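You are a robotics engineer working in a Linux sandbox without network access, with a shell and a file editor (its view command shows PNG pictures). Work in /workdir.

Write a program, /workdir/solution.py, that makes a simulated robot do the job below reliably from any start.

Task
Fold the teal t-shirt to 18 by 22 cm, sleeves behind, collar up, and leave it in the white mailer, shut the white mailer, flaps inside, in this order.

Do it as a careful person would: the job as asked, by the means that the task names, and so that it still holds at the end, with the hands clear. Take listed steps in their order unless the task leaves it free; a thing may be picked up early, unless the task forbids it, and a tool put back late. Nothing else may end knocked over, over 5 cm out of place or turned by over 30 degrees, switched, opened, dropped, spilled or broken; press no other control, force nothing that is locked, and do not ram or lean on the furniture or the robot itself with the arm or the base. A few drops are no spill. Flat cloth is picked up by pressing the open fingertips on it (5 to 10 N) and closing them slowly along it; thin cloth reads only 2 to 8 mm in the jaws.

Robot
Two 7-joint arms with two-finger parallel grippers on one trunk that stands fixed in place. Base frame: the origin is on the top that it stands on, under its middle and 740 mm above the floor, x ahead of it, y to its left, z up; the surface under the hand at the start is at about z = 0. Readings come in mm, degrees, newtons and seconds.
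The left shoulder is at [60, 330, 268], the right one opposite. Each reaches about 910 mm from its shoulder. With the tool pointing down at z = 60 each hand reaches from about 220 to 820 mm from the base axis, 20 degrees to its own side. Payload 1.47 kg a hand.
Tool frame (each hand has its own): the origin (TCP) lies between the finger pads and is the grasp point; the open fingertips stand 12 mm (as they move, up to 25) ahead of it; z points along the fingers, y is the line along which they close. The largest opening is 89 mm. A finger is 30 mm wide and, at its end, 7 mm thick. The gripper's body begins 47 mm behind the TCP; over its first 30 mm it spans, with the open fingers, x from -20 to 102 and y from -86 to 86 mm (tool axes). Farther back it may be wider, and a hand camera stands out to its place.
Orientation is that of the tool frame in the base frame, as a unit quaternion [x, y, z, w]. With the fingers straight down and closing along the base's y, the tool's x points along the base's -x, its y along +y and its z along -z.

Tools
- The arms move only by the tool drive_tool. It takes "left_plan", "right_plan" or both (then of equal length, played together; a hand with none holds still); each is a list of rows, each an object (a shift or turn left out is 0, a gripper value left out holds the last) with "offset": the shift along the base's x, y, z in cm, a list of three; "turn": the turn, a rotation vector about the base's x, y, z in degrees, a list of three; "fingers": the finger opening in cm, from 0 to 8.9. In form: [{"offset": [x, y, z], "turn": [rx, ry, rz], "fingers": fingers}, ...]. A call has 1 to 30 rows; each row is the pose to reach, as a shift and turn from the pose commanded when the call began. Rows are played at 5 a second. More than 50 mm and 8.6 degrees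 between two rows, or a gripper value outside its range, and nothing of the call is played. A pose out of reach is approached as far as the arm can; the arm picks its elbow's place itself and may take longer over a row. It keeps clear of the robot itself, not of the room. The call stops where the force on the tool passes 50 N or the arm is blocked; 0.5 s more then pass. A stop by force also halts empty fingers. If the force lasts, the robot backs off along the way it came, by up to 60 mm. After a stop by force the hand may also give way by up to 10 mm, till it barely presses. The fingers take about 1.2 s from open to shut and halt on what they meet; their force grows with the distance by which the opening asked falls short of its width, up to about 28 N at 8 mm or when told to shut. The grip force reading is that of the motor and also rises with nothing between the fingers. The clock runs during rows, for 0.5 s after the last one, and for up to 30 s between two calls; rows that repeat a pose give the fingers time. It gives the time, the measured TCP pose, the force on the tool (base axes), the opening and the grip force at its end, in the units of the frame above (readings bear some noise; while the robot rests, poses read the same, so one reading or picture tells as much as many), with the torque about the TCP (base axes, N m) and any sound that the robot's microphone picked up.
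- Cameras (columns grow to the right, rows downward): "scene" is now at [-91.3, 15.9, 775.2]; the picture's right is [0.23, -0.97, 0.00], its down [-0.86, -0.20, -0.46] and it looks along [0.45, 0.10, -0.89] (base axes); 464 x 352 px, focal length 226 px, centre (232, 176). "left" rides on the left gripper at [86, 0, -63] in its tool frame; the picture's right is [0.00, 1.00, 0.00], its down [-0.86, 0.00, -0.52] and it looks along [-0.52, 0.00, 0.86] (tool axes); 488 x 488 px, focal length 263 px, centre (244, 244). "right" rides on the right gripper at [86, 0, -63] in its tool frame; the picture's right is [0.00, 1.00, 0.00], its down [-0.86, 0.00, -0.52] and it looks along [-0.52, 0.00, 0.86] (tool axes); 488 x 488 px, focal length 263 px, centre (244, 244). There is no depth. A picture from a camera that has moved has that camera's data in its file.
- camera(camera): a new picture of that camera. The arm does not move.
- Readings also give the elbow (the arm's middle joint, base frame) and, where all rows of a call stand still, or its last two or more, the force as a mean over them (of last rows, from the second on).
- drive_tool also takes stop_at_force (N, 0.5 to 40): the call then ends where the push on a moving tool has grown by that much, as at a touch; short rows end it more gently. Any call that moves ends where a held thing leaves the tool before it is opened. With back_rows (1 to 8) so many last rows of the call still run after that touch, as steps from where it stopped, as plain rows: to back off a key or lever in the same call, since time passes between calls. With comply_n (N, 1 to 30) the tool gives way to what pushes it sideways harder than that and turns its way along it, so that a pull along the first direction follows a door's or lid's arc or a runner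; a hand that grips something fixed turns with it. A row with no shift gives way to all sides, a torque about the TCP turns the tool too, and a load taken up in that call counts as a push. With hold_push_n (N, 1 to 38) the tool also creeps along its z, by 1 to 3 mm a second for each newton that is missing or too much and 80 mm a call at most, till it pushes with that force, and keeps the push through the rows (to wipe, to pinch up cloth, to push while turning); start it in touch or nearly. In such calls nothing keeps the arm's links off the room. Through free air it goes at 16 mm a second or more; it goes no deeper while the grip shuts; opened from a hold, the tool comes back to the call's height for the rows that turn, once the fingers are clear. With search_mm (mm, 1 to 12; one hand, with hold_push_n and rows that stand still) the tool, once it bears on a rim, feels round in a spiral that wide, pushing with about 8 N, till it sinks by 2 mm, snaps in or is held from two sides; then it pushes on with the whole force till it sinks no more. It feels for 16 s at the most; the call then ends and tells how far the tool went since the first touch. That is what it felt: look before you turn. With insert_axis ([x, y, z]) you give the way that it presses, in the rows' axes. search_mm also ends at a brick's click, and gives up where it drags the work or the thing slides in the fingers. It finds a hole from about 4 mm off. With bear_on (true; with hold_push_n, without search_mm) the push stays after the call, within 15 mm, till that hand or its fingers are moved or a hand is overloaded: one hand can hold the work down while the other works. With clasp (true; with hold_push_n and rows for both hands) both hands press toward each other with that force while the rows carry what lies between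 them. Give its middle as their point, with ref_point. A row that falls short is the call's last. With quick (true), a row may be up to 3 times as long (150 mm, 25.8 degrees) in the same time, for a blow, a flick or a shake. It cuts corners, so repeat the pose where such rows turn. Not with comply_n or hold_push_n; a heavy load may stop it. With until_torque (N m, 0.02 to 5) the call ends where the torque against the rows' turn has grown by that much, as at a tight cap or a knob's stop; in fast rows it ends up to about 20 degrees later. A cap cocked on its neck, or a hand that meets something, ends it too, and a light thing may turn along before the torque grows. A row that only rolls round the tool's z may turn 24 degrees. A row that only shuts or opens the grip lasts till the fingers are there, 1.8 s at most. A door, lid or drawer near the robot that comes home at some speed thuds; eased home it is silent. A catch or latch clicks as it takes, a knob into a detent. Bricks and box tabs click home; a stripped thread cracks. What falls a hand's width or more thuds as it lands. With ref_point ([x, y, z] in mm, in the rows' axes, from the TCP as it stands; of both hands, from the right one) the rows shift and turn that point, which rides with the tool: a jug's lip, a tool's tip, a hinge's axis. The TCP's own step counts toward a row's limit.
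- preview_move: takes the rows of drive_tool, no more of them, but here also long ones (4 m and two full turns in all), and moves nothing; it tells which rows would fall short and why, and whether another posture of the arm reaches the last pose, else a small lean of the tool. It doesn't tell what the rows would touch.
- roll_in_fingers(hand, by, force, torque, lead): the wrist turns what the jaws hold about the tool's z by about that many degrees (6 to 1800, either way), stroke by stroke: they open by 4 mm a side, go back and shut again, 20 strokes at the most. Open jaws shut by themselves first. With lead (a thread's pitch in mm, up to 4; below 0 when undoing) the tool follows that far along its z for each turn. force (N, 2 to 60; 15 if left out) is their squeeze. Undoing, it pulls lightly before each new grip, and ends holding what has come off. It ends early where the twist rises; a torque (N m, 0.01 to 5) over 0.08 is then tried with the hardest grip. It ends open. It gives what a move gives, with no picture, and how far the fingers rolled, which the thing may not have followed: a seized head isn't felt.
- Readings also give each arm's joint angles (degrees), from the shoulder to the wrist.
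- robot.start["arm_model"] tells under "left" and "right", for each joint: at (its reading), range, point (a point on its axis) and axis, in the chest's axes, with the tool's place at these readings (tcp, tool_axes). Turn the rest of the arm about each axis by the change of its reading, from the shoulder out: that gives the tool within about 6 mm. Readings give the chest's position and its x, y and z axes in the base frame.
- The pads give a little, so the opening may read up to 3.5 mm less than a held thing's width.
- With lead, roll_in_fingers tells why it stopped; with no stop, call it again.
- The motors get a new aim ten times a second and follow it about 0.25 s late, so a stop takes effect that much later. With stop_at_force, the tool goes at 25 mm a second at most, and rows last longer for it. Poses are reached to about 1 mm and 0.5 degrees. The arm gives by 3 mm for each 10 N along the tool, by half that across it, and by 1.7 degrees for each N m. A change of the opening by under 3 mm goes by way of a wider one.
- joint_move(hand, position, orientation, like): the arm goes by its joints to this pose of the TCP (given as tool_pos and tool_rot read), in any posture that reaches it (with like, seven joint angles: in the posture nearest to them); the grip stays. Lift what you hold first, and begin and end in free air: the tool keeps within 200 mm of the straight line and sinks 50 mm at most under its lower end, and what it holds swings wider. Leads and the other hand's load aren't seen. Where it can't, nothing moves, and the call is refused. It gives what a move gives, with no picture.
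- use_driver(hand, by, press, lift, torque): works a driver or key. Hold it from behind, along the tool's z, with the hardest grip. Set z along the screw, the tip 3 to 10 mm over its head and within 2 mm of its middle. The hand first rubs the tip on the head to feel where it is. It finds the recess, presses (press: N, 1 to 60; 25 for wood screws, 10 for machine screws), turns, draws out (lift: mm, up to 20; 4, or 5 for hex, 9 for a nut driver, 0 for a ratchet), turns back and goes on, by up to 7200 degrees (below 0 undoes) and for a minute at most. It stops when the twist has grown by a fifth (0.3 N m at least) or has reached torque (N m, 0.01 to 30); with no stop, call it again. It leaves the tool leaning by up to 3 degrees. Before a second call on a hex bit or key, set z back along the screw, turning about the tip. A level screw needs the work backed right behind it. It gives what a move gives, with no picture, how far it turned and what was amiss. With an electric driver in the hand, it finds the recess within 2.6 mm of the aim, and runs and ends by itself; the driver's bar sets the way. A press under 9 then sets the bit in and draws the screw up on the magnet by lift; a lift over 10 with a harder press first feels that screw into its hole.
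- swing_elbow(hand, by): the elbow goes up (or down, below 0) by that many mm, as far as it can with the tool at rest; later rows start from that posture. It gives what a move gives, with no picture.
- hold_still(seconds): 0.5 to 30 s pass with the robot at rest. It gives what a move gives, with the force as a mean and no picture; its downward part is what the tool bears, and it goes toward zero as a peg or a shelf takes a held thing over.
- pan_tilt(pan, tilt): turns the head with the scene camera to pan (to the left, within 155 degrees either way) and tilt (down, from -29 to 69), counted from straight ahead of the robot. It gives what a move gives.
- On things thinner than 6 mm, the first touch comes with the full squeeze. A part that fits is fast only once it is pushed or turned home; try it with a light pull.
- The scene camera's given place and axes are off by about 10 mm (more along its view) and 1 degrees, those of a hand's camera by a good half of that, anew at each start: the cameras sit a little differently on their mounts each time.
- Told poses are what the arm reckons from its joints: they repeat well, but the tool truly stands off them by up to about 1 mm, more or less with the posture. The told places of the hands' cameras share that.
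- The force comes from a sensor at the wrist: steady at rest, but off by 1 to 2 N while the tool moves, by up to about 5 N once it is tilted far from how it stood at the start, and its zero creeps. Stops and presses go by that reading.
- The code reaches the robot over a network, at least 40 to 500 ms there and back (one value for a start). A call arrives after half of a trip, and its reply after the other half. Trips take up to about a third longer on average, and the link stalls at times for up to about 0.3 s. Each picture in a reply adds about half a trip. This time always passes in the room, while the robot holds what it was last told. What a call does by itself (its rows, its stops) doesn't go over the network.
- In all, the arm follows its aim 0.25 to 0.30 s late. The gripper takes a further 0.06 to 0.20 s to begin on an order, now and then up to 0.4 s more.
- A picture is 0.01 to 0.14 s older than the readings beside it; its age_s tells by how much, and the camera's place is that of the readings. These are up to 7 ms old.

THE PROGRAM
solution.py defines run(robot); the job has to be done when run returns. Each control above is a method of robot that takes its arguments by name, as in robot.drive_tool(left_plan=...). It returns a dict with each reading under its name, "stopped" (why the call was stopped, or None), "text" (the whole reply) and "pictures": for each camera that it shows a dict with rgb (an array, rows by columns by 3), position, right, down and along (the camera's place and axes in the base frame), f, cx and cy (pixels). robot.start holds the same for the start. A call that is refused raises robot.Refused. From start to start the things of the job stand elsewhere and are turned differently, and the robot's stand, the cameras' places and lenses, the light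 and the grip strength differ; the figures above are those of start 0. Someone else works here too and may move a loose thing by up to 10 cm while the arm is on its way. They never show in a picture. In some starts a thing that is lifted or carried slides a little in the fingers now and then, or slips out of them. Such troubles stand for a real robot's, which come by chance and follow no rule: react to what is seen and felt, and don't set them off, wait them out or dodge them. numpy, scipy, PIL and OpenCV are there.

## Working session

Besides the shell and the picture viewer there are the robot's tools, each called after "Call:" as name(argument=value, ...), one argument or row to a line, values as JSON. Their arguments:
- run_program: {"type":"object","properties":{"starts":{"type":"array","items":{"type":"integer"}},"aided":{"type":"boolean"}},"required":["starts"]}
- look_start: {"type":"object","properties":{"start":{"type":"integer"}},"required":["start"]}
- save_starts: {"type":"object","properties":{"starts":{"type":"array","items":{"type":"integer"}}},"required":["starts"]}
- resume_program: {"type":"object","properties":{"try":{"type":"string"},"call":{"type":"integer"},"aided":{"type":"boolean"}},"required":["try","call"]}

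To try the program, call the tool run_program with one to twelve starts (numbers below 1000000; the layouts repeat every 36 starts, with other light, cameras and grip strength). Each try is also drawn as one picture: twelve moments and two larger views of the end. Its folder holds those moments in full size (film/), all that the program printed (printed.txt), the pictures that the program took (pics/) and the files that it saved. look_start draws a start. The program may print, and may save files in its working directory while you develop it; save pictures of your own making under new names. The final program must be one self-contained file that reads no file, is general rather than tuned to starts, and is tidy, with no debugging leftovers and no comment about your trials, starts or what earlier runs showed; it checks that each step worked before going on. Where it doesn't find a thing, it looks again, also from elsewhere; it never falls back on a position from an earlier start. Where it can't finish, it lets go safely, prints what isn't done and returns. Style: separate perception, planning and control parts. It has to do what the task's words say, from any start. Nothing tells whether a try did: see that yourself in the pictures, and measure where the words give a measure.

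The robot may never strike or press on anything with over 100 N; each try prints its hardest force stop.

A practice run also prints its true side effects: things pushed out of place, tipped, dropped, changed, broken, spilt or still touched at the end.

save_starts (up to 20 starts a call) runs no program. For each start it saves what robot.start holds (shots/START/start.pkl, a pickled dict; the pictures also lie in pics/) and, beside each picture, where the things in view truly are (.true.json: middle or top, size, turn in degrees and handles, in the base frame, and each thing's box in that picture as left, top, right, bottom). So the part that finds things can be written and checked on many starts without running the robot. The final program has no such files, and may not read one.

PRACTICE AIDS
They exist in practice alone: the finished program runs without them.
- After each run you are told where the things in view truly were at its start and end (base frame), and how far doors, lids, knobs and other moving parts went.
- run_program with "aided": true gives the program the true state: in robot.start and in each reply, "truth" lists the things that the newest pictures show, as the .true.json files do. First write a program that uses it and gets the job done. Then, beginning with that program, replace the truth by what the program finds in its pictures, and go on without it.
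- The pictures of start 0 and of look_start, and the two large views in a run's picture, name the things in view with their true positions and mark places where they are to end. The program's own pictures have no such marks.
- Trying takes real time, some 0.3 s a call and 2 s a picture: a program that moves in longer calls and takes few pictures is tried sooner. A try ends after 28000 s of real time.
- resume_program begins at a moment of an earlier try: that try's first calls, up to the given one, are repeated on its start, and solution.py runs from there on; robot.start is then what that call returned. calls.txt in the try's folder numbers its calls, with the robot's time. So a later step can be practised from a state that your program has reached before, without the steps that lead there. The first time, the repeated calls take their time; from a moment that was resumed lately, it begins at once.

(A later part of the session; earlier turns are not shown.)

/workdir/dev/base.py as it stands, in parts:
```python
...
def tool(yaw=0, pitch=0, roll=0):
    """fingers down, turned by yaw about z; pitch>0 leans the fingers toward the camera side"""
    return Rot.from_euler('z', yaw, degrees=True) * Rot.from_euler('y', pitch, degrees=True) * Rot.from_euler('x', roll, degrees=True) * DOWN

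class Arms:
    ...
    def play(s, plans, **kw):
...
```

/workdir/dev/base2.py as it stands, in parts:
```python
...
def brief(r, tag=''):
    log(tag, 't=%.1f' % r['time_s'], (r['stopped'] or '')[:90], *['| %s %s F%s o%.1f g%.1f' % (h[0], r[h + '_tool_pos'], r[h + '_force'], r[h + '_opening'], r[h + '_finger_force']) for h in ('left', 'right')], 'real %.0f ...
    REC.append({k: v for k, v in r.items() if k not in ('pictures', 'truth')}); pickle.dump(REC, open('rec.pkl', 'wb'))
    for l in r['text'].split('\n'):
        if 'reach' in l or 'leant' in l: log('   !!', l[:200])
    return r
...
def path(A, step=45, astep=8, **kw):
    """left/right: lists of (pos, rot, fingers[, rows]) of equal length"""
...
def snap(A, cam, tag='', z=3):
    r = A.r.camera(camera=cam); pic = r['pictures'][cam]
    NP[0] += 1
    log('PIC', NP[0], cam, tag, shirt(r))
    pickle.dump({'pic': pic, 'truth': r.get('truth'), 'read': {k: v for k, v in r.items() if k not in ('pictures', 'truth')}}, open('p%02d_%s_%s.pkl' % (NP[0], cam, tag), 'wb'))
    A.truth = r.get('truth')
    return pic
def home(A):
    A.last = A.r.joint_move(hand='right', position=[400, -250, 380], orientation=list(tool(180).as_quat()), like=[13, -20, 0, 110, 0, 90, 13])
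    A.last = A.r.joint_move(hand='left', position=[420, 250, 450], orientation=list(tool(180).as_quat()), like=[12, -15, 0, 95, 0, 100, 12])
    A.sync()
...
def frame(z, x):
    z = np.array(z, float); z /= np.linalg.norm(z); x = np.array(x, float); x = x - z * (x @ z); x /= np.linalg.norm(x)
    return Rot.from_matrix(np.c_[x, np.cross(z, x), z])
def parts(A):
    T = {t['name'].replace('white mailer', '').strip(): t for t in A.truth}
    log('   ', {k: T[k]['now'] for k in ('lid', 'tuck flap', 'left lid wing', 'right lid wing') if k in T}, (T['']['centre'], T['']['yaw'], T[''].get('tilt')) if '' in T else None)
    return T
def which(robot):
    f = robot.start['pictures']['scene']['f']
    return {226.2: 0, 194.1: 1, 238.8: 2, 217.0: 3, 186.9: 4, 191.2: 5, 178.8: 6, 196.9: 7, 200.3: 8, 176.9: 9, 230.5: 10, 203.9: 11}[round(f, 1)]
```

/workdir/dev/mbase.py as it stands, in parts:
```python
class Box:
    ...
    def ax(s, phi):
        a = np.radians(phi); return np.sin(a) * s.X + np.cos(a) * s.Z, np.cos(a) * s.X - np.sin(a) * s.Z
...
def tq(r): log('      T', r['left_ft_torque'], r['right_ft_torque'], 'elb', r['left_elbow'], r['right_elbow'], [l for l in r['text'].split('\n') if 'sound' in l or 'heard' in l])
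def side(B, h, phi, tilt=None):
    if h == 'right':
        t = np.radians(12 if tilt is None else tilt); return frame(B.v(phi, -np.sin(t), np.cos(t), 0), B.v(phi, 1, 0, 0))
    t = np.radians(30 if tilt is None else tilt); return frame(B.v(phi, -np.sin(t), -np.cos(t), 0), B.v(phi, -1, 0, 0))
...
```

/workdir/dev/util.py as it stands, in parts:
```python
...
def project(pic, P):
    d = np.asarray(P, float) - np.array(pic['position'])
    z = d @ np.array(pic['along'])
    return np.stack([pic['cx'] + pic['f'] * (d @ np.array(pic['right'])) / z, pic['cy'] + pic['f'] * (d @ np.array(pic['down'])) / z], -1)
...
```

View /workdir/pics/m.png

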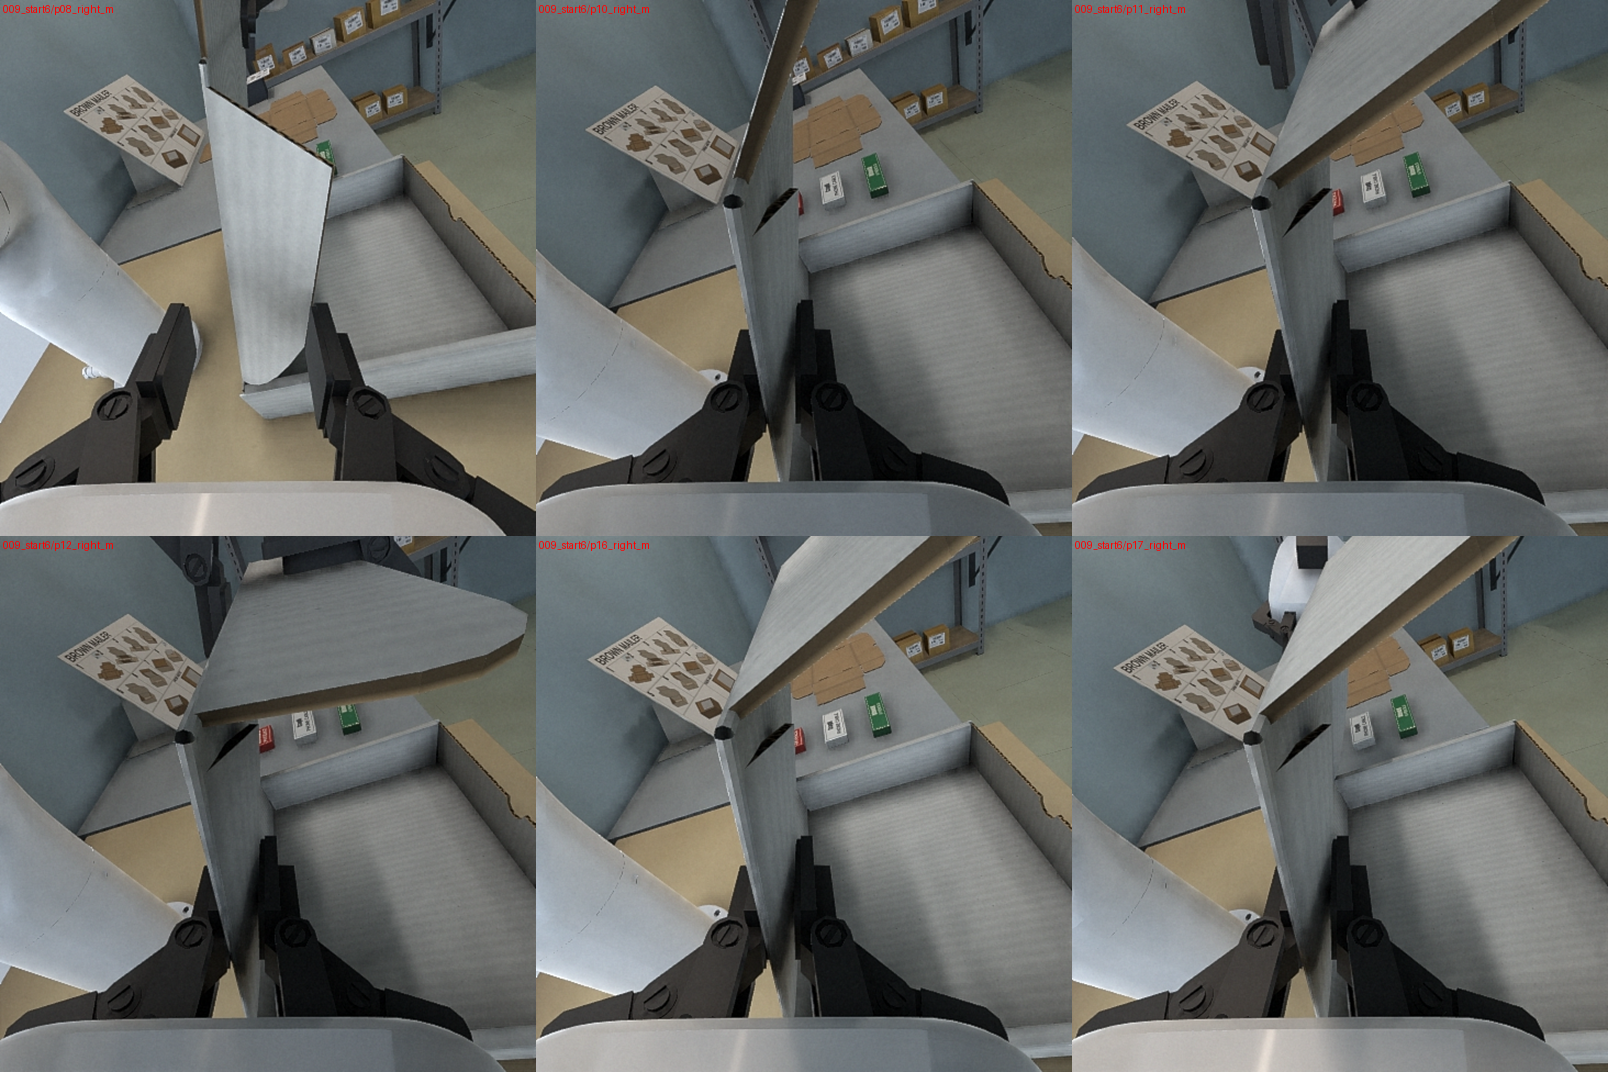

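```bash
cd /workdir; cat > /tmp/a.py <<'EOF'
import pickle, sys, numpy as np, glob
sys.path.insert(0,'dev')
from util import *
from scipy.spatial.transform import Rotation as Rot
ims=[]
for n in (11,12,14):
    d=pickle.load(open(glob.glob('runs/009_start6/p%02d*.pkl'%n)[0],'rb')); pic=d['pic']; r=d['read']
    im=cv2.resize(pic['rgb'][:300,100:],None,fx=1.7,fy=1.7,interpolation=cv2.INTER_CUBIC); im=np.clip(im*1.5,0,255).astype(np.uint8)
    im=np.pad(im,((120,0),(0,0),(0,0)))
    R=Rot.from_quat(r['left_tool_rot']); p=np.array(r['left_tool_pos']); o=r['left_opening']
    def ln(P,c):
        uv=(project(pic,P)-[100,0])*1.7+[0,120]; cv2.polylines(im,[uv.astype(np.int32)],True,c,1)
    for s in (-1,1):
        ln(p+R.apply([[-15,s*o/2,23],[15,s*o/2,23],[15,s*o/2,-20],[-15,s*o/2,-20]]),(255,0,0))
    T={t['name']:t for t in d['truth']}; t=T['white mailer tuck flap']; print(t, r['left_tool_pos'], R.as_matrix().round(2))
    pv=np.array(t['pivot']); ax=np.array(t['axis']); u=np.array(t['centre'])-pv; u/=np.linalg.norm(u)
    ln([pv-125*ax,pv+125*ax,pv+125*ax+52*u,pv-125*ax+52*u],(0,255,0))
    ims.append(im)
Image.fromarray(np.hstack(ims)).save('pics/m.png')
EOF
python3 /tmp/a.py
```

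```text
Traceback (most recent call last):
  File "/tmp/a.py", line 10, in <module>
    R=Rot.from_quat(r['left_tool_rot']); p=np.array(r['left_tool_pos']); o=r['left_opening']
                    ~^^^^^^^^^^^^^^^^^
KeyError: 'left_tool_rot'
```

View /workdir/pics/m.png

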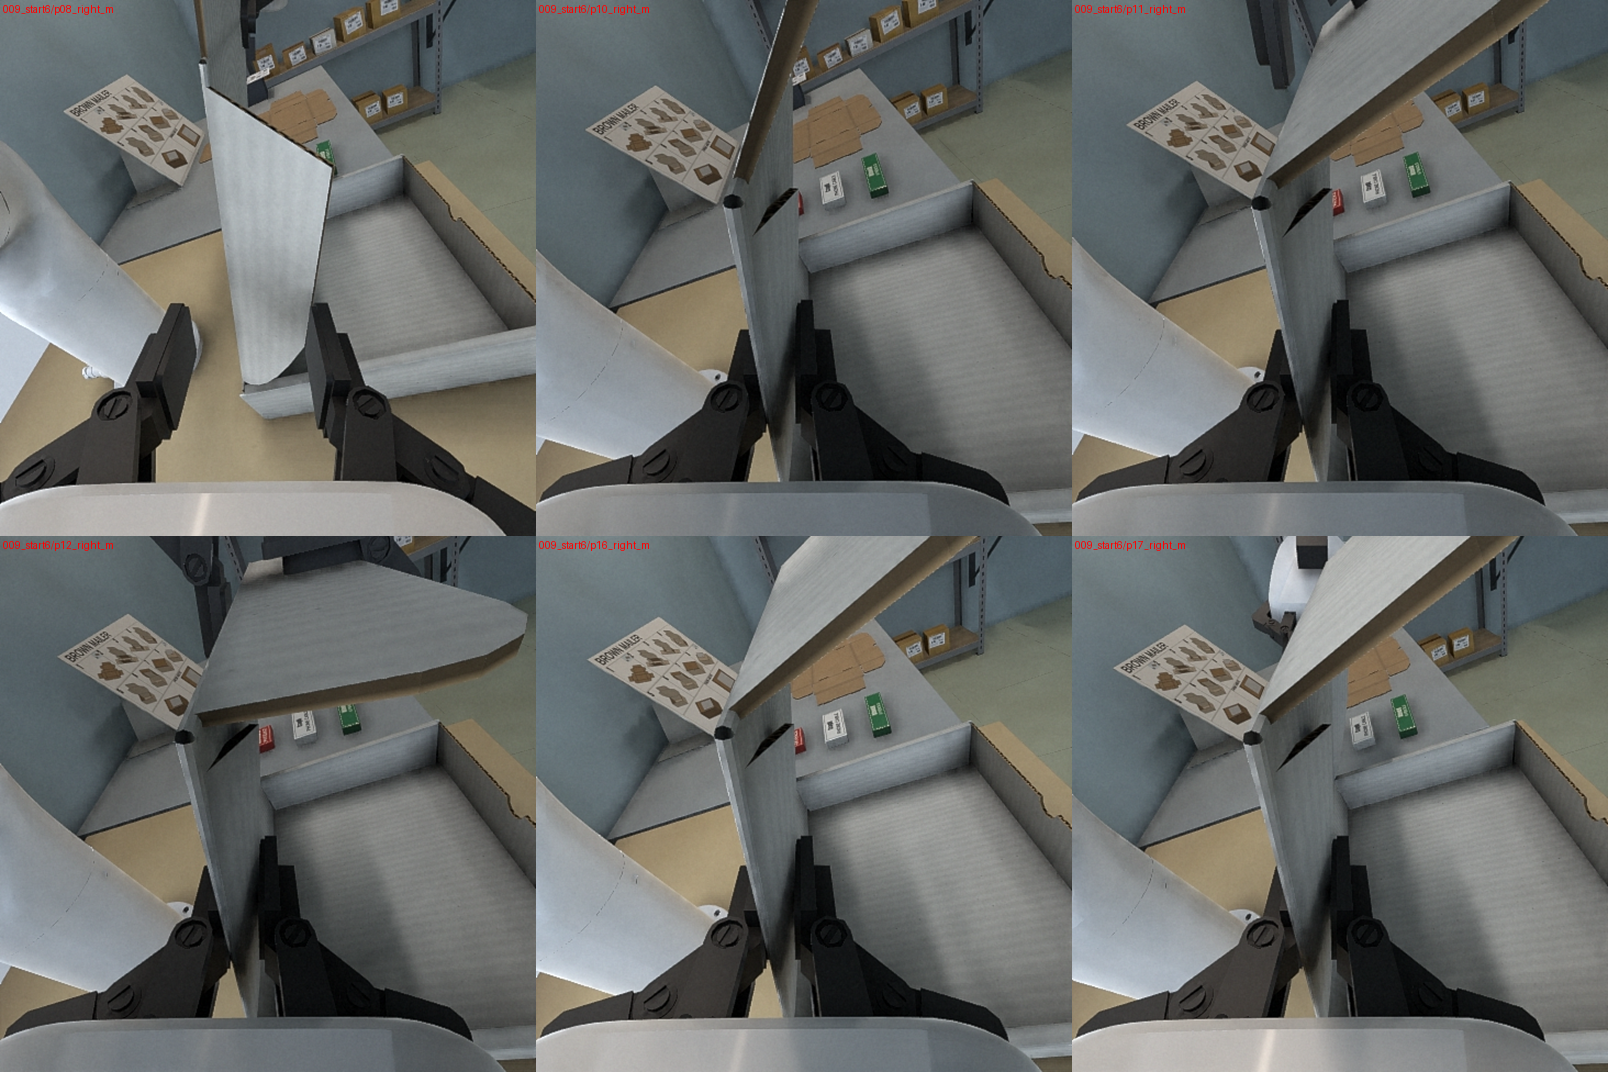

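```bash
cd /workdir; python3 - <<'EOF'
import re
s=open('/tmp/a.py').read()
s=s.replace("r=d['read']","r=[q for q in pickle.load(open('runs/009_start6/rec.pkl','rb')) if abs(q['time_s']-{11:52.0,12:53.5,14:56.8}[n])<0.1][0]")
open('/tmp/a.py','w').write(s)
EOF
python3 /tmp/a.py
```

```text
{'name': 'white mailer tuck flap', 'centre': [314.0, 378.0, 272.0], 'handles': [[331.0, 378.0, 275.0]], 'moves': 'turns', 'axis': [0.0, 1.0, 0.0], 'pivot': [289.0, 378.0, 266.0], 'now': 55.0, 'shut_open': [90.0, 0.0]} [299.8, 381.1, 274.9] [[-0.01  0.93 -0.36]
 [ 1.    0.01 -0.  ]
 [-0.   -0.36 -0.93]]
{'name': 'white mailer tuck flap', 'centre': [309.0, 380.0, 263.0], 'handles': [[325.0, 380.0, 259.0]], 'moves': 'turns', 'axis': [-0.02, 1.0, 0.0], 'pivot': [283.0, 379.0, 268.0], 'now': 80.3, 'shut_open': [90.0, 0.0]} [289.3, 381.6, 252.4] [[-0.01  0.93 -0.36]
 [ 1.    0.01 -0.  ]
 [ 0.   -0.36 -0.93]]
{'name': 'white mailer tuck flap', 'centre': [306.0, 380.0, 263.0], 'handles': [[323.0, 380.0, 259.0]], 'moves': 'turns', 'axis': [-0.02, 1.0, 0.0], 'pivot': [281.0, 379.0, 269.0], 'now': 83.2, 'shut_open': [90.0, 0.0]} [288.9, 382.1, 251.8] [[-0.01  0.93 -0.37]
 [ 1.    0.01 -0.  ]
 [ 0.   -0.37 -0.93]]
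```

View /workdir/pics/m.png

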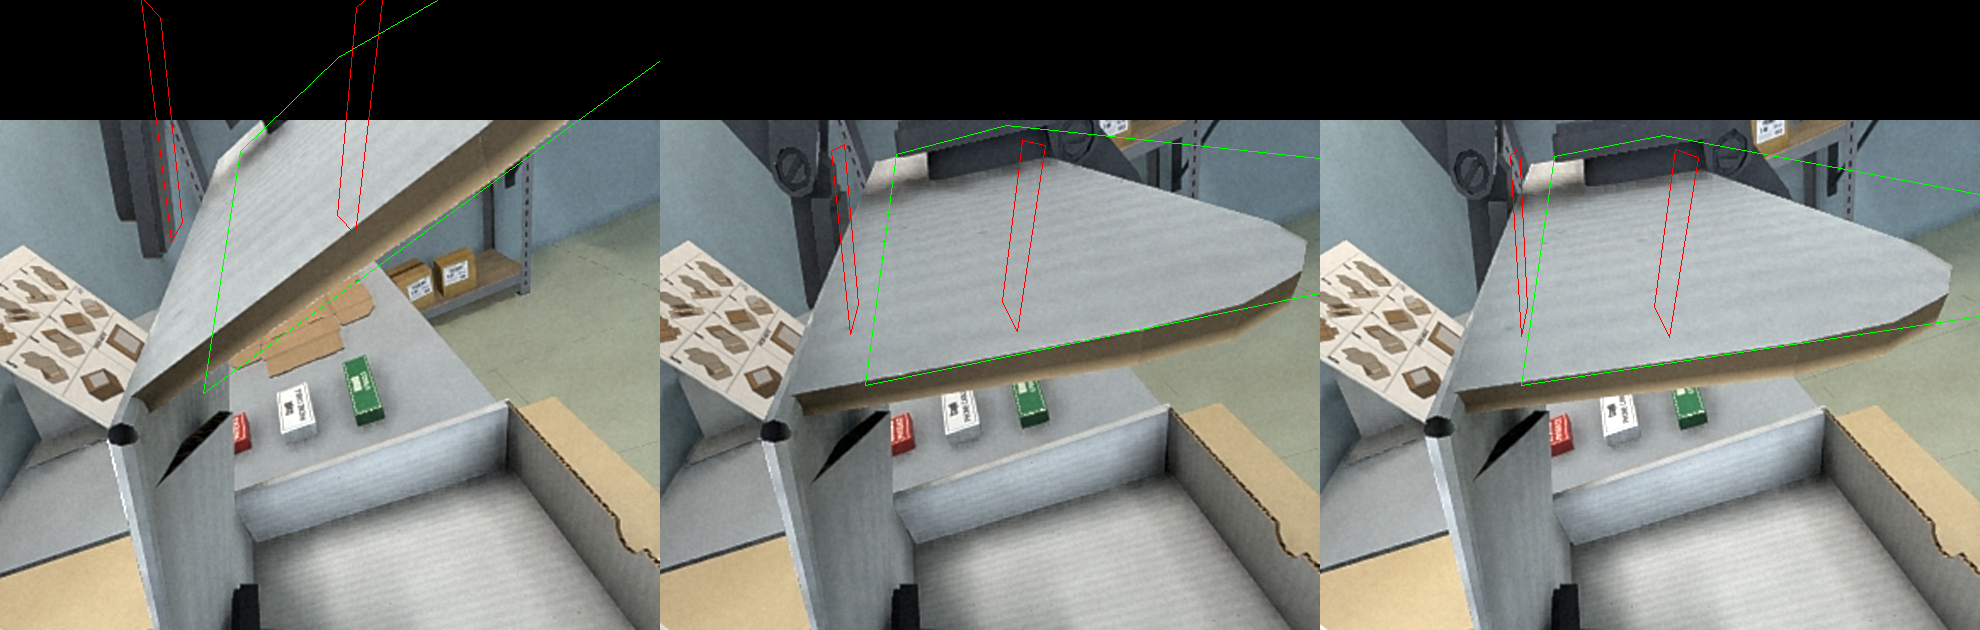

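```bash
cd /workdir; cat > dev/e7.py <<'EOF'
def run(robot):
    k = which(robot)
    A = Arms(robot); home(A); B = Box((320, 380), 90)
    def look(*cams):
        for c in cams or ('right',): snap(A, c, 'm'); parts(A)
    PH = 22
    def rgrip(phi): return B.p(phi, 140, -137, 0), side(B, 'right', phi)
    p, R = rgrip(0)
    u, n = B.ax(PH)
    tq(brief(path(A, left=[([380, 560, 450], tool(-110), 0), (None,)], right=[([380, -50, 300], tool(-120), 40), (p - R.apply([0, 0, 110]), R)]), 'near'))
    tq(brief(path(A, step=30, right=[(p, R), (None, None, 0)]), 'grip'))
    tq(brief(A.play({'right': [rgrip(t) + (None,) for t in np.linspace(5, PH, 4)]}), 'lid')); look()
    def sweep(crease, out, R, r, ends):
        """R: tool with jaws along n"""
        o = 70 if k == 10 else 0
        if k == 8: R = R * Rot.from_euler('z', 90, degrees=True)
        W = {6: 14, 8: 30, 10: 7, 11: 14}[k]; mid = -(o / 2 + 3.5) if k == 10 else 0
        def at(th, r=r, back=0):
            t = np.radians(th); e = np.cos(t) * out + np.sin(t) * n; m = -np.sin(t) * out + np.cos(t) * n
            Rr = Rot.from_rotvec(np.cross(out, n) * np.radians(np.clip(th * 0.4 - 30, -30, 20))) * R if k == 11 else R
            return crease + r * e - (W / 2 * abs(np.cos(t)) + 1.5 + back) * m - mid * n - Rr.apply([0, 0, 19 if o else 24]), Rr, o
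        tq(brief(path(A, left=[at(0, r + 70, 15), at(0, r, 12), at(0, r, 3)]), 'at'))
        a = 0
        for b in ends:
            tq(brief(A.play({'left': [at(t) for t in np.linspace(a, b, 4)[1:]]}), 'sweep%d' % b)); look(); a = b
        tq(brief(path(A, step=20, left=[at(a - 30, r), at(a - 60, r + 5), at(a - 80, r + 60)]), 'back')); look()
    sweep(B.p(PH, 160, 132, 0), B.Y, side(B, 'left', PH, 15), 32, (15, 30, 50, 80, 105, 130))
    Rt = frame(-u, B.Y)
    brief(path(A, left=[(B.p(PH, 360, 150, 0), Rt)]))
    sweep(B.p(PH, 224, 0, 0), u, Rt, 38, (15, 30, 50, 80, 105, 130, 155))
EOF
cat dev/base.py dev/base2.py dev/mbase.py dev/e7.py > solution.py
```

```text
(no output)
```

Call:
run_program(
  starts=[6,8,10,11],
  aided=true,
)

```text
start 6: the program ran to its end; ended at 52 s after 39 calls; force stops 0; side effects: return box lid is still touched; return box left dust is still touched; picture: runs/010_start6/film.png
truly, at the start (base frame, mm): white mailer inside top [316.0, 380.0, 3.0], turned 90.0 degrees; teal t-shirt middle [178.0, -54.0, 26.0], its own corners (two of the hem, then the upper outer ends) [[160.0, -46.0, 1.0], [194.0, -105.0, 1.0], [216.0, -141.0, 5.0], [112.0, 19.0, 1.0]], the middle of its top edge [178.0, -169.0, 1.0], 24% lying open; white mailer middle [320.0, 380.0, 2.0], turned 90.0 degrees; white mailer tuck flap middle [206.0, 380.0, 310.0], turned to 0.0 degrees (shut 90.0, open 0.0); white mailer lid middle [206.0, 380.0, 172.0], turned to -0.0 degrees (shut 90.0, open 0.0); white mailer right wall top middle [320.0, 520.0, 60.0], turned to 89.6 degrees (shut 90.0, open 0.0); white mailer front wall middle [434.0, 380.0, 30.0], turned to 90.0 degrees (shut 90.0, open 0.0); white mailer right inner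 wall middle [320.0, 516.0, 31.0], turned to 89.7 degrees (shut 90.0, open 0.0); white mailer right outer wall middle [320.0, 523.0, 31.0], turned to 89.5 degrees (shut 90.0, open 0.0); white mailer left lid wing middle [206.0, 226.0, 180.0], turned to -0.0 degrees (shut 90.0, open 0.0); white mailer left wall top middle [320.0, 240.0, 60.0], turned to 89.6 degrees (shut 90.0, open 0.0); white mailer back wall middle [206.0, 380.0, 31.0], turned to 90.0 degrees (shut 90.0, open 0.0); white mailer left inner wall middle [320.0, 244.0, 31.0], turned to 89.7 degrees (shut 90.0, open 0.0); white mailer left outer wall middle [320.0, 236.0, 31.0], turned to 89.5 degrees (shut 90.0, open 0.0); pencil tin middle [345.0, 710.0, 8.0], turned 86.0 degrees; cable box middle [265.0, 710.0, 9.0], turned 90.0 degrees
truly, at the end (base frame, mm): white mailer inside top [316.0, 385.0, 3.0], turned 90.0 degrees; teal t-shirt middle [178.0, -54.0, 26.0], its own corners (two of the hem, then the upper outer ends) [[160.0, -46.0, 1.0], [194.0, -105.0, 1.0], [216.0, -141.0, 5.0], [112.0, 19.0, 1.0]], the middle of its top edge [178.0, -169.0, 1.0], 24% lying open; white mailer middle [320.0, 385.0, 2.0], turned 90.0 degrees; white mailer left lid wing middle [252.0, 230.0, 172.0], turned to -0.4 degrees (shut 90.0, open 0.0); white mailer tuck flap middle [316.0, 385.0, 268.0], turned to 70.0 degrees (shut 90.0, open 0.0); white mailer lid middle [249.0, 384.0, 164.0], turned to 20.4 degrees (shut 90.0, open 0.0); white mailer left wall top middle [321.0, 245.0, 60.0], turned to 89.6 degrees (shut 90.0, open 0.0); white mailer left inner wall middle [321.0, 248.0, 31.0], turned to 89.7 degrees (shut 90.0, open 0.0); white mailer left outer wall middle [321.0, 241.0, 31.0], turned to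 89.5 degrees (shut 90.0, open 0.0); white mailer back wall middle [207.0, 384.0, 31.0], turned to 91.1 degrees (shut 90.0, open 0.0); white mailer right lid wing middle [270.0, 525.0, 164.0], turned to 67.3 degrees (shut 90.0, open 0.0); white mailer front wall middle [434.0, 385.0, 30.0], turned to 89.8 degrees (shut 90.0, open 0.0); white mailer right wall top middle [320.0, 525.0, 60.0], turned to 89.6 degrees (shut 90.0, open 0.0); white mailer right front ear middle [381.0, 525.0, 29.0], turned to 89.8 degrees (shut 90.0, open 0.0); white mailer right inner wall middle [320.0, 521.0, 31.0], turned to 89.7 degrees (shut 90.0, open 0.0); white mailer right outer wall middle [320.0, 528.0, 31.0], turned to 89.5 degrees (shut 90.0, open 0.0)
truly, parts that move: white mailer tuck flap turns from 90 (shut) to 0 (open) degrees: 0 at the start, 0 to 134.3 on the way, 70 at the end; white mailer lid turns from 90 (shut) to 0 (open) degrees: -0 at the start, -0 to 24.2 on the way, 20.4 at the end; white mailer right wall top turns from 90 (shut) to 0 (open) degrees: 89.6 at the start, 89.5 to 89.6 on the way, 89.6 at the end; white mailer front wall turns from 90 (shut) to 0 (open) degrees: 90 at the start, 89.8 to 90 on the way, 89.8 at the end; white mailer right inner wall turns from 90 (shut) to 0 (open) degrees: 89.7 at the start, 89.7 to 89.7 on the way, 89.7 at the end; white mailer right outer wall turns from 90 (shut) to 0 (open) degrees: 89.5 at the start, 89.5 to 89.5 on the way, 89.5 at the end; white mailer left lid wing turns from 90 (shut) to 0 (open) degrees: -0 at the start, -0.7 to 2.9 on the way, -0.4 at the end; white mailer left wall top turns from 90 (shut) to 0 (open) degrees: 89.6 at the start, 89.6 to 89.6 on the way, 89.6 at the end

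start 8: the program ran to its end; ended at 55 s after 39 calls; force stops 0; side effects: return box lid is still touched; return box flap is still touched; return box left dust is still touched; picture: runs/010_start8/film.png
truly, at the start (base frame, mm): white mailer inside top [316.0, 380.0, 3.0], turned 90.0 degrees; teal t-shirt middle [178.0, -54.0, 26.0], its own corners (two of the hem, then the upper outer ends) [[160.0, -46.0, 1.0], [194.0, -105.0, 1.0], [216.0, -141.0, 5.0], [112.0, 19.0, 1.0]], the middle of its top edge [178.0, -169.0, 1.0], 24% lying open; white mailer middle [320.0, 380.0, 2.0], turned 90.0 degrees; white mailer tuck flap middle [206.0, 380.0, 310.0], turned to 0.0 degrees (shut 90.0, open 0.0); white mailer right wall top middle [320.0, 520.0, 60.0], turned to 89.6 degrees (shut 90.0, open 0.0); white mailer lid middle [206.0, 380.0, 172.0], turned to -0.0 degrees (shut 90.0, open 0.0); white mailer front wall middle [434.0, 380.0, 30.0], turned to 90.0 degrees (shut 90.0, open 0.0); white mailer right inner wall middle [320.0, 516.0, 31.0], turned to 89.7 degrees (shut 90.0, open 0.0); white mailer right outer wall middle [320.0, 524.0, 31.0], turned to 89.5 degrees (shut 90.0, open 0.0); white mailer left wall top middle [320.0, 240.0, 60.0], turned to 89.6 degrees (shut 90.0, open 0.0); white mailer left front ear middle [381.0, 240.0, 29.0], turned to 89.8 degrees (shut 90.0, open 0.0); white mailer left lid wing middle [206.0, 226.0, 180.0], turned to -0.0 degrees (shut 90.0, open 0.0); white mailer left outer wall middle [320.0, 236.0, 31.0], turned to 89.5 degrees (shut 90.0, open 0.0); white mailer left inner wall middle [320.0, 244.0, 31.0], turned to 89.7 degrees (shut 90.0, open 0.0); white mailer back wall middle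 [206.0, 380.0, 31.0], turned to 90.0 degrees (shut 90.0, open 0.0); pencil tin middle [345.0, 710.0, 8.0], turned 86.0 degrees
truly, at the end (base frame, mm): white mailer inside top [334.0, 351.0, 17.0], turned 67.0 degrees; teal t-shirt middle [178.0, -54.0, 26.0], its own corners (two of the hem, then the upper outer ends) [[160.0, -46.0, 1.0], [194.0, -105.0, 1.0], [216.0, -141.0, 5.0], [112.0, 19.0, 1.0]], the middle of its top edge [178.0, -169.0, 1.0], 24% lying open; white mailer middle [337.0, 349.0, 15.0], turned 67.0 degrees; white mailer left lid wing middle [254.0, 234.0, 176.0], turned to 14.9 degrees (shut 90.0, open 0.0); white mailer tuck flap middle [393.0, 351.0, 262.0], turned to 7.6 degrees (shut 90.0, open 0.0); white mailer left wall top middle [285.0, 226.0, 87.0], turned to 89.6 degrees (shut 90.0, open 0.0); white mailer left inner wall middle [285.0, 227.0, 58.0], turned to 89.7 degrees (shut 90.0, open 0.0); white mailer left outer wall middle [282.0, 220.0, 59.0], turned to 89.5 degrees (shut 90.0, open 0.0); white mailer lid middle [305.0, 378.0, 159.0], turned to 38.8 degrees (shut 90.0, open 0.0); white mailer left front ear middle [340.0, 199.0, 57.0], turned to 89.8 degrees (shut 90.0, open 0.0); white mailer right lid wing middle [372.0, 516.0, 148.0], turned to 7.4 degrees (shut 90.0, open 0.0); white mailer back wall middle [234.0, 396.0, 45.0], turned to 91.1 degrees (shut 90.0, open 0.0); white mailer front wall middle [443.0, 307.0, 44.0], turned to 89.8 degrees (shut 90.0, open 0.0); white mailer right wall top middle [394.0, 482.0, 60.0], turned to 89.6 degrees (shut 90.0, open 0.0); white mailer right inner wall middle [392.0, 476.0, 32.0], turned to 89.7 degrees (shut 90.0, open 0.0); white mailer right front ear middle [450.0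, 456.0, 29.0], turned to 89.8 degrees (shut 90.0, open 0.0)
truly, parts that move: white mailer tuck flap turns from 90 (shut) to 0 (open) degrees: 0 at the start, 0 to 12.7 on the way, 7.6 at the end; white mailer right wall top turns from 90 (shut) to 0 (open) degrees: 89.6 at the start, 89.6 to 89.6 on the way, 89.6 at the end; white mailer lid turns from 90 (shut) to 0 (open) degrees: -0 at the start, -0 to 38.8 on the way, 38.8 at the end; white mailer front wall turns from 90 (shut) to 0 (open) degrees: 90 at the start, 89.8 to 90 on the way, 89.8 at the end; white mailer right inner wall turns from 90 (shut) to 0 (open) degrees: 89.7 at the start, 89.7 to 89.7 on the way, 89.7 at the end; white mailer right outer wall turns from 90 (shut) to 0 (open) degrees: 89.5 at the start, 89.5 to 89.5 on the way, 89.5 at the end; white mailer left wall top turns from 90 (shut) to 0 (open) degrees: 89.6 at the start, 89.6 to 89.6 on the way, 89.6 at the end; white mailer left front ear turns from 90 (shut) to 0 (open) degrees: 89.8 at the start, 89.8 to 89.8 on the way, 89.8 at the end

start 10: the program ran to its end; ended at 63 s after 39 calls; force stops 0; side effects: return box lid is still touched; return box flap is still touched; return box left dust is still touched; picture: runs/010_start10/film.png
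truly, at the start (base frame, mm): white mailer inside top [316.0, 380.0, 3.0], turned 90.0 degrees; teal t-shirt middle [178.0, -54.0, 26.0], its own corners (two of the hem, then the upper outer ends) [[160.0, -46.0, 1.0], [194.0, -105.0, 1.0], [216.0, -141.0, 5.0], [112.0, 19.0, 1.0]], the middle of its top edge [178.0, -169.0, 1.0], 24% lying open; white mailer middle [320.0, 380.0, 2.0], turned 90.0 degrees; white mailer tuck flap middle [206.0, 380.0, 310.0], turned to 0.0 degrees (shut 90.0, open 0.0); white mailer right wall top middle [320.0, 520.0, 60.0], turned to 89.6 degrees (shut 90.0, open 0.0); white mailer lid middle [206.0, 380.0, 172.0], turned to -0.0 degrees (shut 90.0, open 0.0); white mailer left lid wing middle [206.0, 226.0, 180.0], turned to -0.0 degrees (shut 90.0, open 0.0); white mailer right inner wall middle [320.0, 516.0, 31.0], turned to 89.7 degrees (shut 90.0, open 0.0); white mailer right outer wall middle [320.0, 524.0, 31.0], turned to 89.5 degrees (shut 90.0, open 0.0); white mailer left wall top middle [320.0, 240.0, 60.0], turned to 89.6 degrees (shut 90.0, open 0.0); white mailer front wall middle [434.0, 380.0, 30.0], turned to 90.0 degrees (shut 90.0, open 0.0); white mailer left outer wall middle [320.0, 236.0, 31.0], turned to 89.5 degrees (shut 90.0, open 0.0); white mailer left inner wall middle [320.0, 244.0, 31.0], turned to 89.7 degrees (shut 90.0, open 0.0); white mailer back wall middle [206.0, 380.0, 31.0], turned to 90.0 degrees (shut 90.0, open 0.0); pencil tin middle [345.0, 710.0, 8.0], turned 86.0 degrees; cable box middle [265.0, 710.0, 9.0], turned 90.0 degrees
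truly, at the end (base frame, mm): white mailer inside top [345.0, 350.0, 15.0], turned 65.0 degrees; teal t-shirt middle [178.0, -54.0, 26.0], its own corners (two of the hem, then the upper outer ends) [[160.0, -46.0, 1.0], [194.0, -105.0, 1.0], [216.0, -141.0, 5.0], [112.0, 19.0, 1.0]], the middle of its top edge [178.0, -169.0, 1.0], 24% lying open; white mailer middle [348.0, 349.0, 13.0], turned 65.0 degrees; white mailer left lid wing middle [256.0, 237.0, 176.0], turned to 17.3 degrees (shut 90.0, open 0.0); white mailer tuck flap middle [391.0, 352.0, 270.0], turned to 4.3 degrees (shut 90.0, open 0.0); white mailer left wall top middle [291.0, 226.0, 82.0], turned to 89.5 degrees (shut 90.0, open 0.0); white mailer left inner wall middle [292.0, 228.0, 54.0], turned to 89.8 degrees (shut 90.0, open 0.0); white mailer left outer wall middle [288.0, 221.0, 54.0], turned to 89.5 degrees (shut 90.0, open 0.0); white mailer lid middle [312.0, 379.0, 161.0], turned to 35.4 degrees (shut 90.0, open 0.0); white mailer right lid wing middle [381.0, 517.0, 155.0], turned to -0.2 degrees (shut 90.0, open 0.0); white mailer back wall middle [246.0, 399.0, 42.0], turned to 91.1 degrees (shut 90.0, open 0.0); white mailer right wall top middle [409.0, 479.0, 60.0], turned to 89.5 degrees (shut 90.0, open 0.0); white mailer front wall middle [452.0, 302.0, 42.0], turned to 89.8 degrees (shut 90.0, open 0.0); white mailer right front ear middle [464.0, 451.0, 29.0], turned to 89.8 degrees (shut 90.0, open 0.0); white mailer right inner wall middle [407.0, 474.0, 32.0], turned to 89.8 degrees (shut 90.0, open 0.0); white mailer right outer wall middle [410.0, 480.0, 31.0], turned to 89.5 degrees (shut 90.0, open 0.0)
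truly, parts that move: white mailer tuck flap turns from 90 (shut) to 0 (open) degrees: 0 at the start, 0 to 11.8 on the way, 4.3 at the end; white mailer right wall top turns from 90 (shut) to 0 (open) degrees: 89.6 at the start, 89.5 to 89.6 on the way, 89.5 at the end; white mailer lid turns from 90 (shut) to 0 (open) degrees: -0 at the start, -0.1 to 35.4 on the way, 35.4 at the end; white mailer left lid wing turns from 90 (shut) to 0 (open) degrees: -0 at the start, -0.2 to 17.3 on the way, 17.3 at the end; white mailer right inner wall turns from 90 (shut) to 0 (open) degrees: 89.7 at the start, 89.7 to 89.8 on the way, 89.8 at the end; white mailer right outer wall turns from 90 (shut) to 0 (open) degrees: 89.5 at the start, 89.5 to 89.5 on the way, 89.5 at the end; white mailer left wall top turns from 90 (shut) to 0 (open) degrees: 89.6 at the start, 89.5 to 89.6 on the way, 89.5 at the end; white mailer front wall turns from 90 (shut) to 0 (open) degrees: 90 at the start, 89.8 to 90 on the way, 89.8 at the end

start 11: the program ran to its end; ended at 49 s after 39 calls; force stops 0; side effects: return box lid is still touched; return box left dust is still touched; picture: runs/010_start11/film.png
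truly, at the start (base frame, mm): white mailer inside top [316.0, 380.0, 3.0], turned 90.0 degrees; teal t-shirt middle [178.0, -54.0, 26.0], its own corners (two of the hem, then the upper outer ends) [[160.0, -46.0, 1.0], [194.0, -105.0, 1.0], [216.0, -141.0, 5.0], [112.0, 19.0, 1.0]], the middle of its top edge [178.0, -169.0, 1.0], 24% lying open; white mailer middle [320.0, 380.0, 2.0], turned 90.0 degrees; white mailer tuck flap middle [206.0, 380.0, 310.0], turned to 0.0 degrees (shut 90.0, open 0.0); white mailer lid middle [206.0, 380.0, 172.0], turned to -0.0 degrees (shut 90.0, open 0.0); white mailer right lid wing middle [206.0, 534.0, 180.0], turned to -0.0 degrees (shut 90.0, open 0.0); white mailer right wall top middle [320.0, 520.0, 60.0], turned to 89.6 degrees (shut 90.0, open 0.0); white mailer left lid wing middle [206.0, 226.0, 180.0], turned to -0.0 degrees (shut 90.0, open 0.0); white mailer right inner wall middle [320.0, 516.0, 31.0], turned to 89.7 degrees (shut 90.0, open 0.0); white mailer right outer wall middle [320.0, 523.0, 31.0], turned to 89.5 degrees (shut 90.0, open 0.0); white mailer front wall middle [434.0, 380.0, 30.0], turned to 90.0 degrees (shut 90.0, open 0.0); white mailer left wall top middle [320.0, 240.0, 60.0], turned to 89.6 degrees (shut 90.0, open 0.0); white mailer back wall middle [206.0, 380.0, 31.0], turned to 90.0 degrees (shut 90.0, open 0.0); white mailer left outer wall middle [320.0, 236.0, 31.0], turned to 89.5 degrees (shut 90.0, open 0.0); white mailer left inner wall middle [320.0, 244.0, 31.0], turned to 89.7 degrees (shut 90.0, open 0.0); white mailer left back ear middle [259.0, 240.0, 29.0], turned to 89.8 degrees (shut 90.0, open 0.0)
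truly, at the end (base frame, mm): white mailer inside top [316.0, 385.0, 3.0], turned 90.0 degrees; teal t-shirt middle [178.0, -54.0, 26.0], its own corners (two of the hem, then the upper outer ends) [[160.0, -46.0, 1.0], [194.0, -105.0, 1.0], [216.0, -141.0, 5.0], [112.0, 19.0, 1.0]], the middle of its top edge [178.0, -169.0, 1.0], 24% lying open; white mailer middle [320.0, 385.0, 2.0], turned 90.0 degrees; white mailer left lid wing middle [251.0, 231.0, 172.0], turned to -0.0 degrees (shut 90.0, open 0.0); white mailer tuck flap middle [316.0, 384.0, 268.0], turned to 70.0 degrees (shut 90.0, open 0.0); white mailer left wall top middle [319.0, 244.0, 60.0], turned to 89.5 degrees (shut 90.0, open 0.0); white mailer lid middle [249.0, 385.0, 165.0], turned to 20.5 degrees (shut 90.0, open 0.0); white mailer left back ear middle [258.0, 245.0, 29.0], turned to 89.8 degrees (shut 90.0, open 0.0); white mailer left inner wall middle [319.0, 248.0, 31.0], turned to 89.7 degrees (shut 90.0, open 0.0); white mailer left outer wall middle [319.0, 241.0, 31.0], turned to 89.5 degrees (shut 90.0, open 0.0); white mailer back wall middle [206.0, 385.0, 31.0], turned to 91.1 degrees (shut 90.0, open 0.0); white mailer right lid wing middle [256.0, 539.0, 171.0], turned to 10.5 degrees (shut 90.0, open 0.0); white mailer front wall middle [434.0, 384.0, 31.0], turned to 89.8 degrees (shut 90.0, open 0.0); white mailer right wall top middle [321.0, 525.0, 60.0], turned to 89.5 degrees (shut 90.0, open 0.0); white mailer right front ear middle [382.0, 524.0, 30.0], turned to 89.8 degrees (shut 90.0, open 0.0); white mailer right inner wall middle [321.0, 521.0, 32.0], turned to 89.8 degrees (shut 90.0, open 0.0)
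truly, parts that move: white mailer tuck flap turns from 90 (shut) to 0 (open) degrees: 0 at the start, 0 to 135.6 on the way, 70 at the end; white mailer lid turns from 90 (shut) to 0 (open) degrees: -0 at the start, -0 to 23.3 on the way, 20.5 at the end; white mailer right lid wing turns from 90 (shut) to 0 (open) degrees: -0 at the start, -0 to 28.3 on the way, 10.5 at the end; white mailer right wall top turns from 90 (shut) to 0 (open) degrees: 89.6 at the start, 89.5 to 89.6 on the way, 89.5 at the end; white mailer left lid wing turns from 90 (shut) to 0 (open) degrees: -0 at the start, -0 to 8.7 on the way, -0 at the end; white mailer right inner wall turns from 90 (shut) to 0 (open) degrees: 89.7 at the start, 89.7 to 89.8 on the way, 89.8 at the end; white mailer right outer wall turns from 90 (shut) to 0 (open) degrees: 89.5 at the start, 89.5 to 89.5 on the way, 89.5 at the end; white mailer front wall turns from 90 (shut) to 0 (open) degrees: 90 at the start, 89.8 to 90 on the way, 89.8 at the end
```

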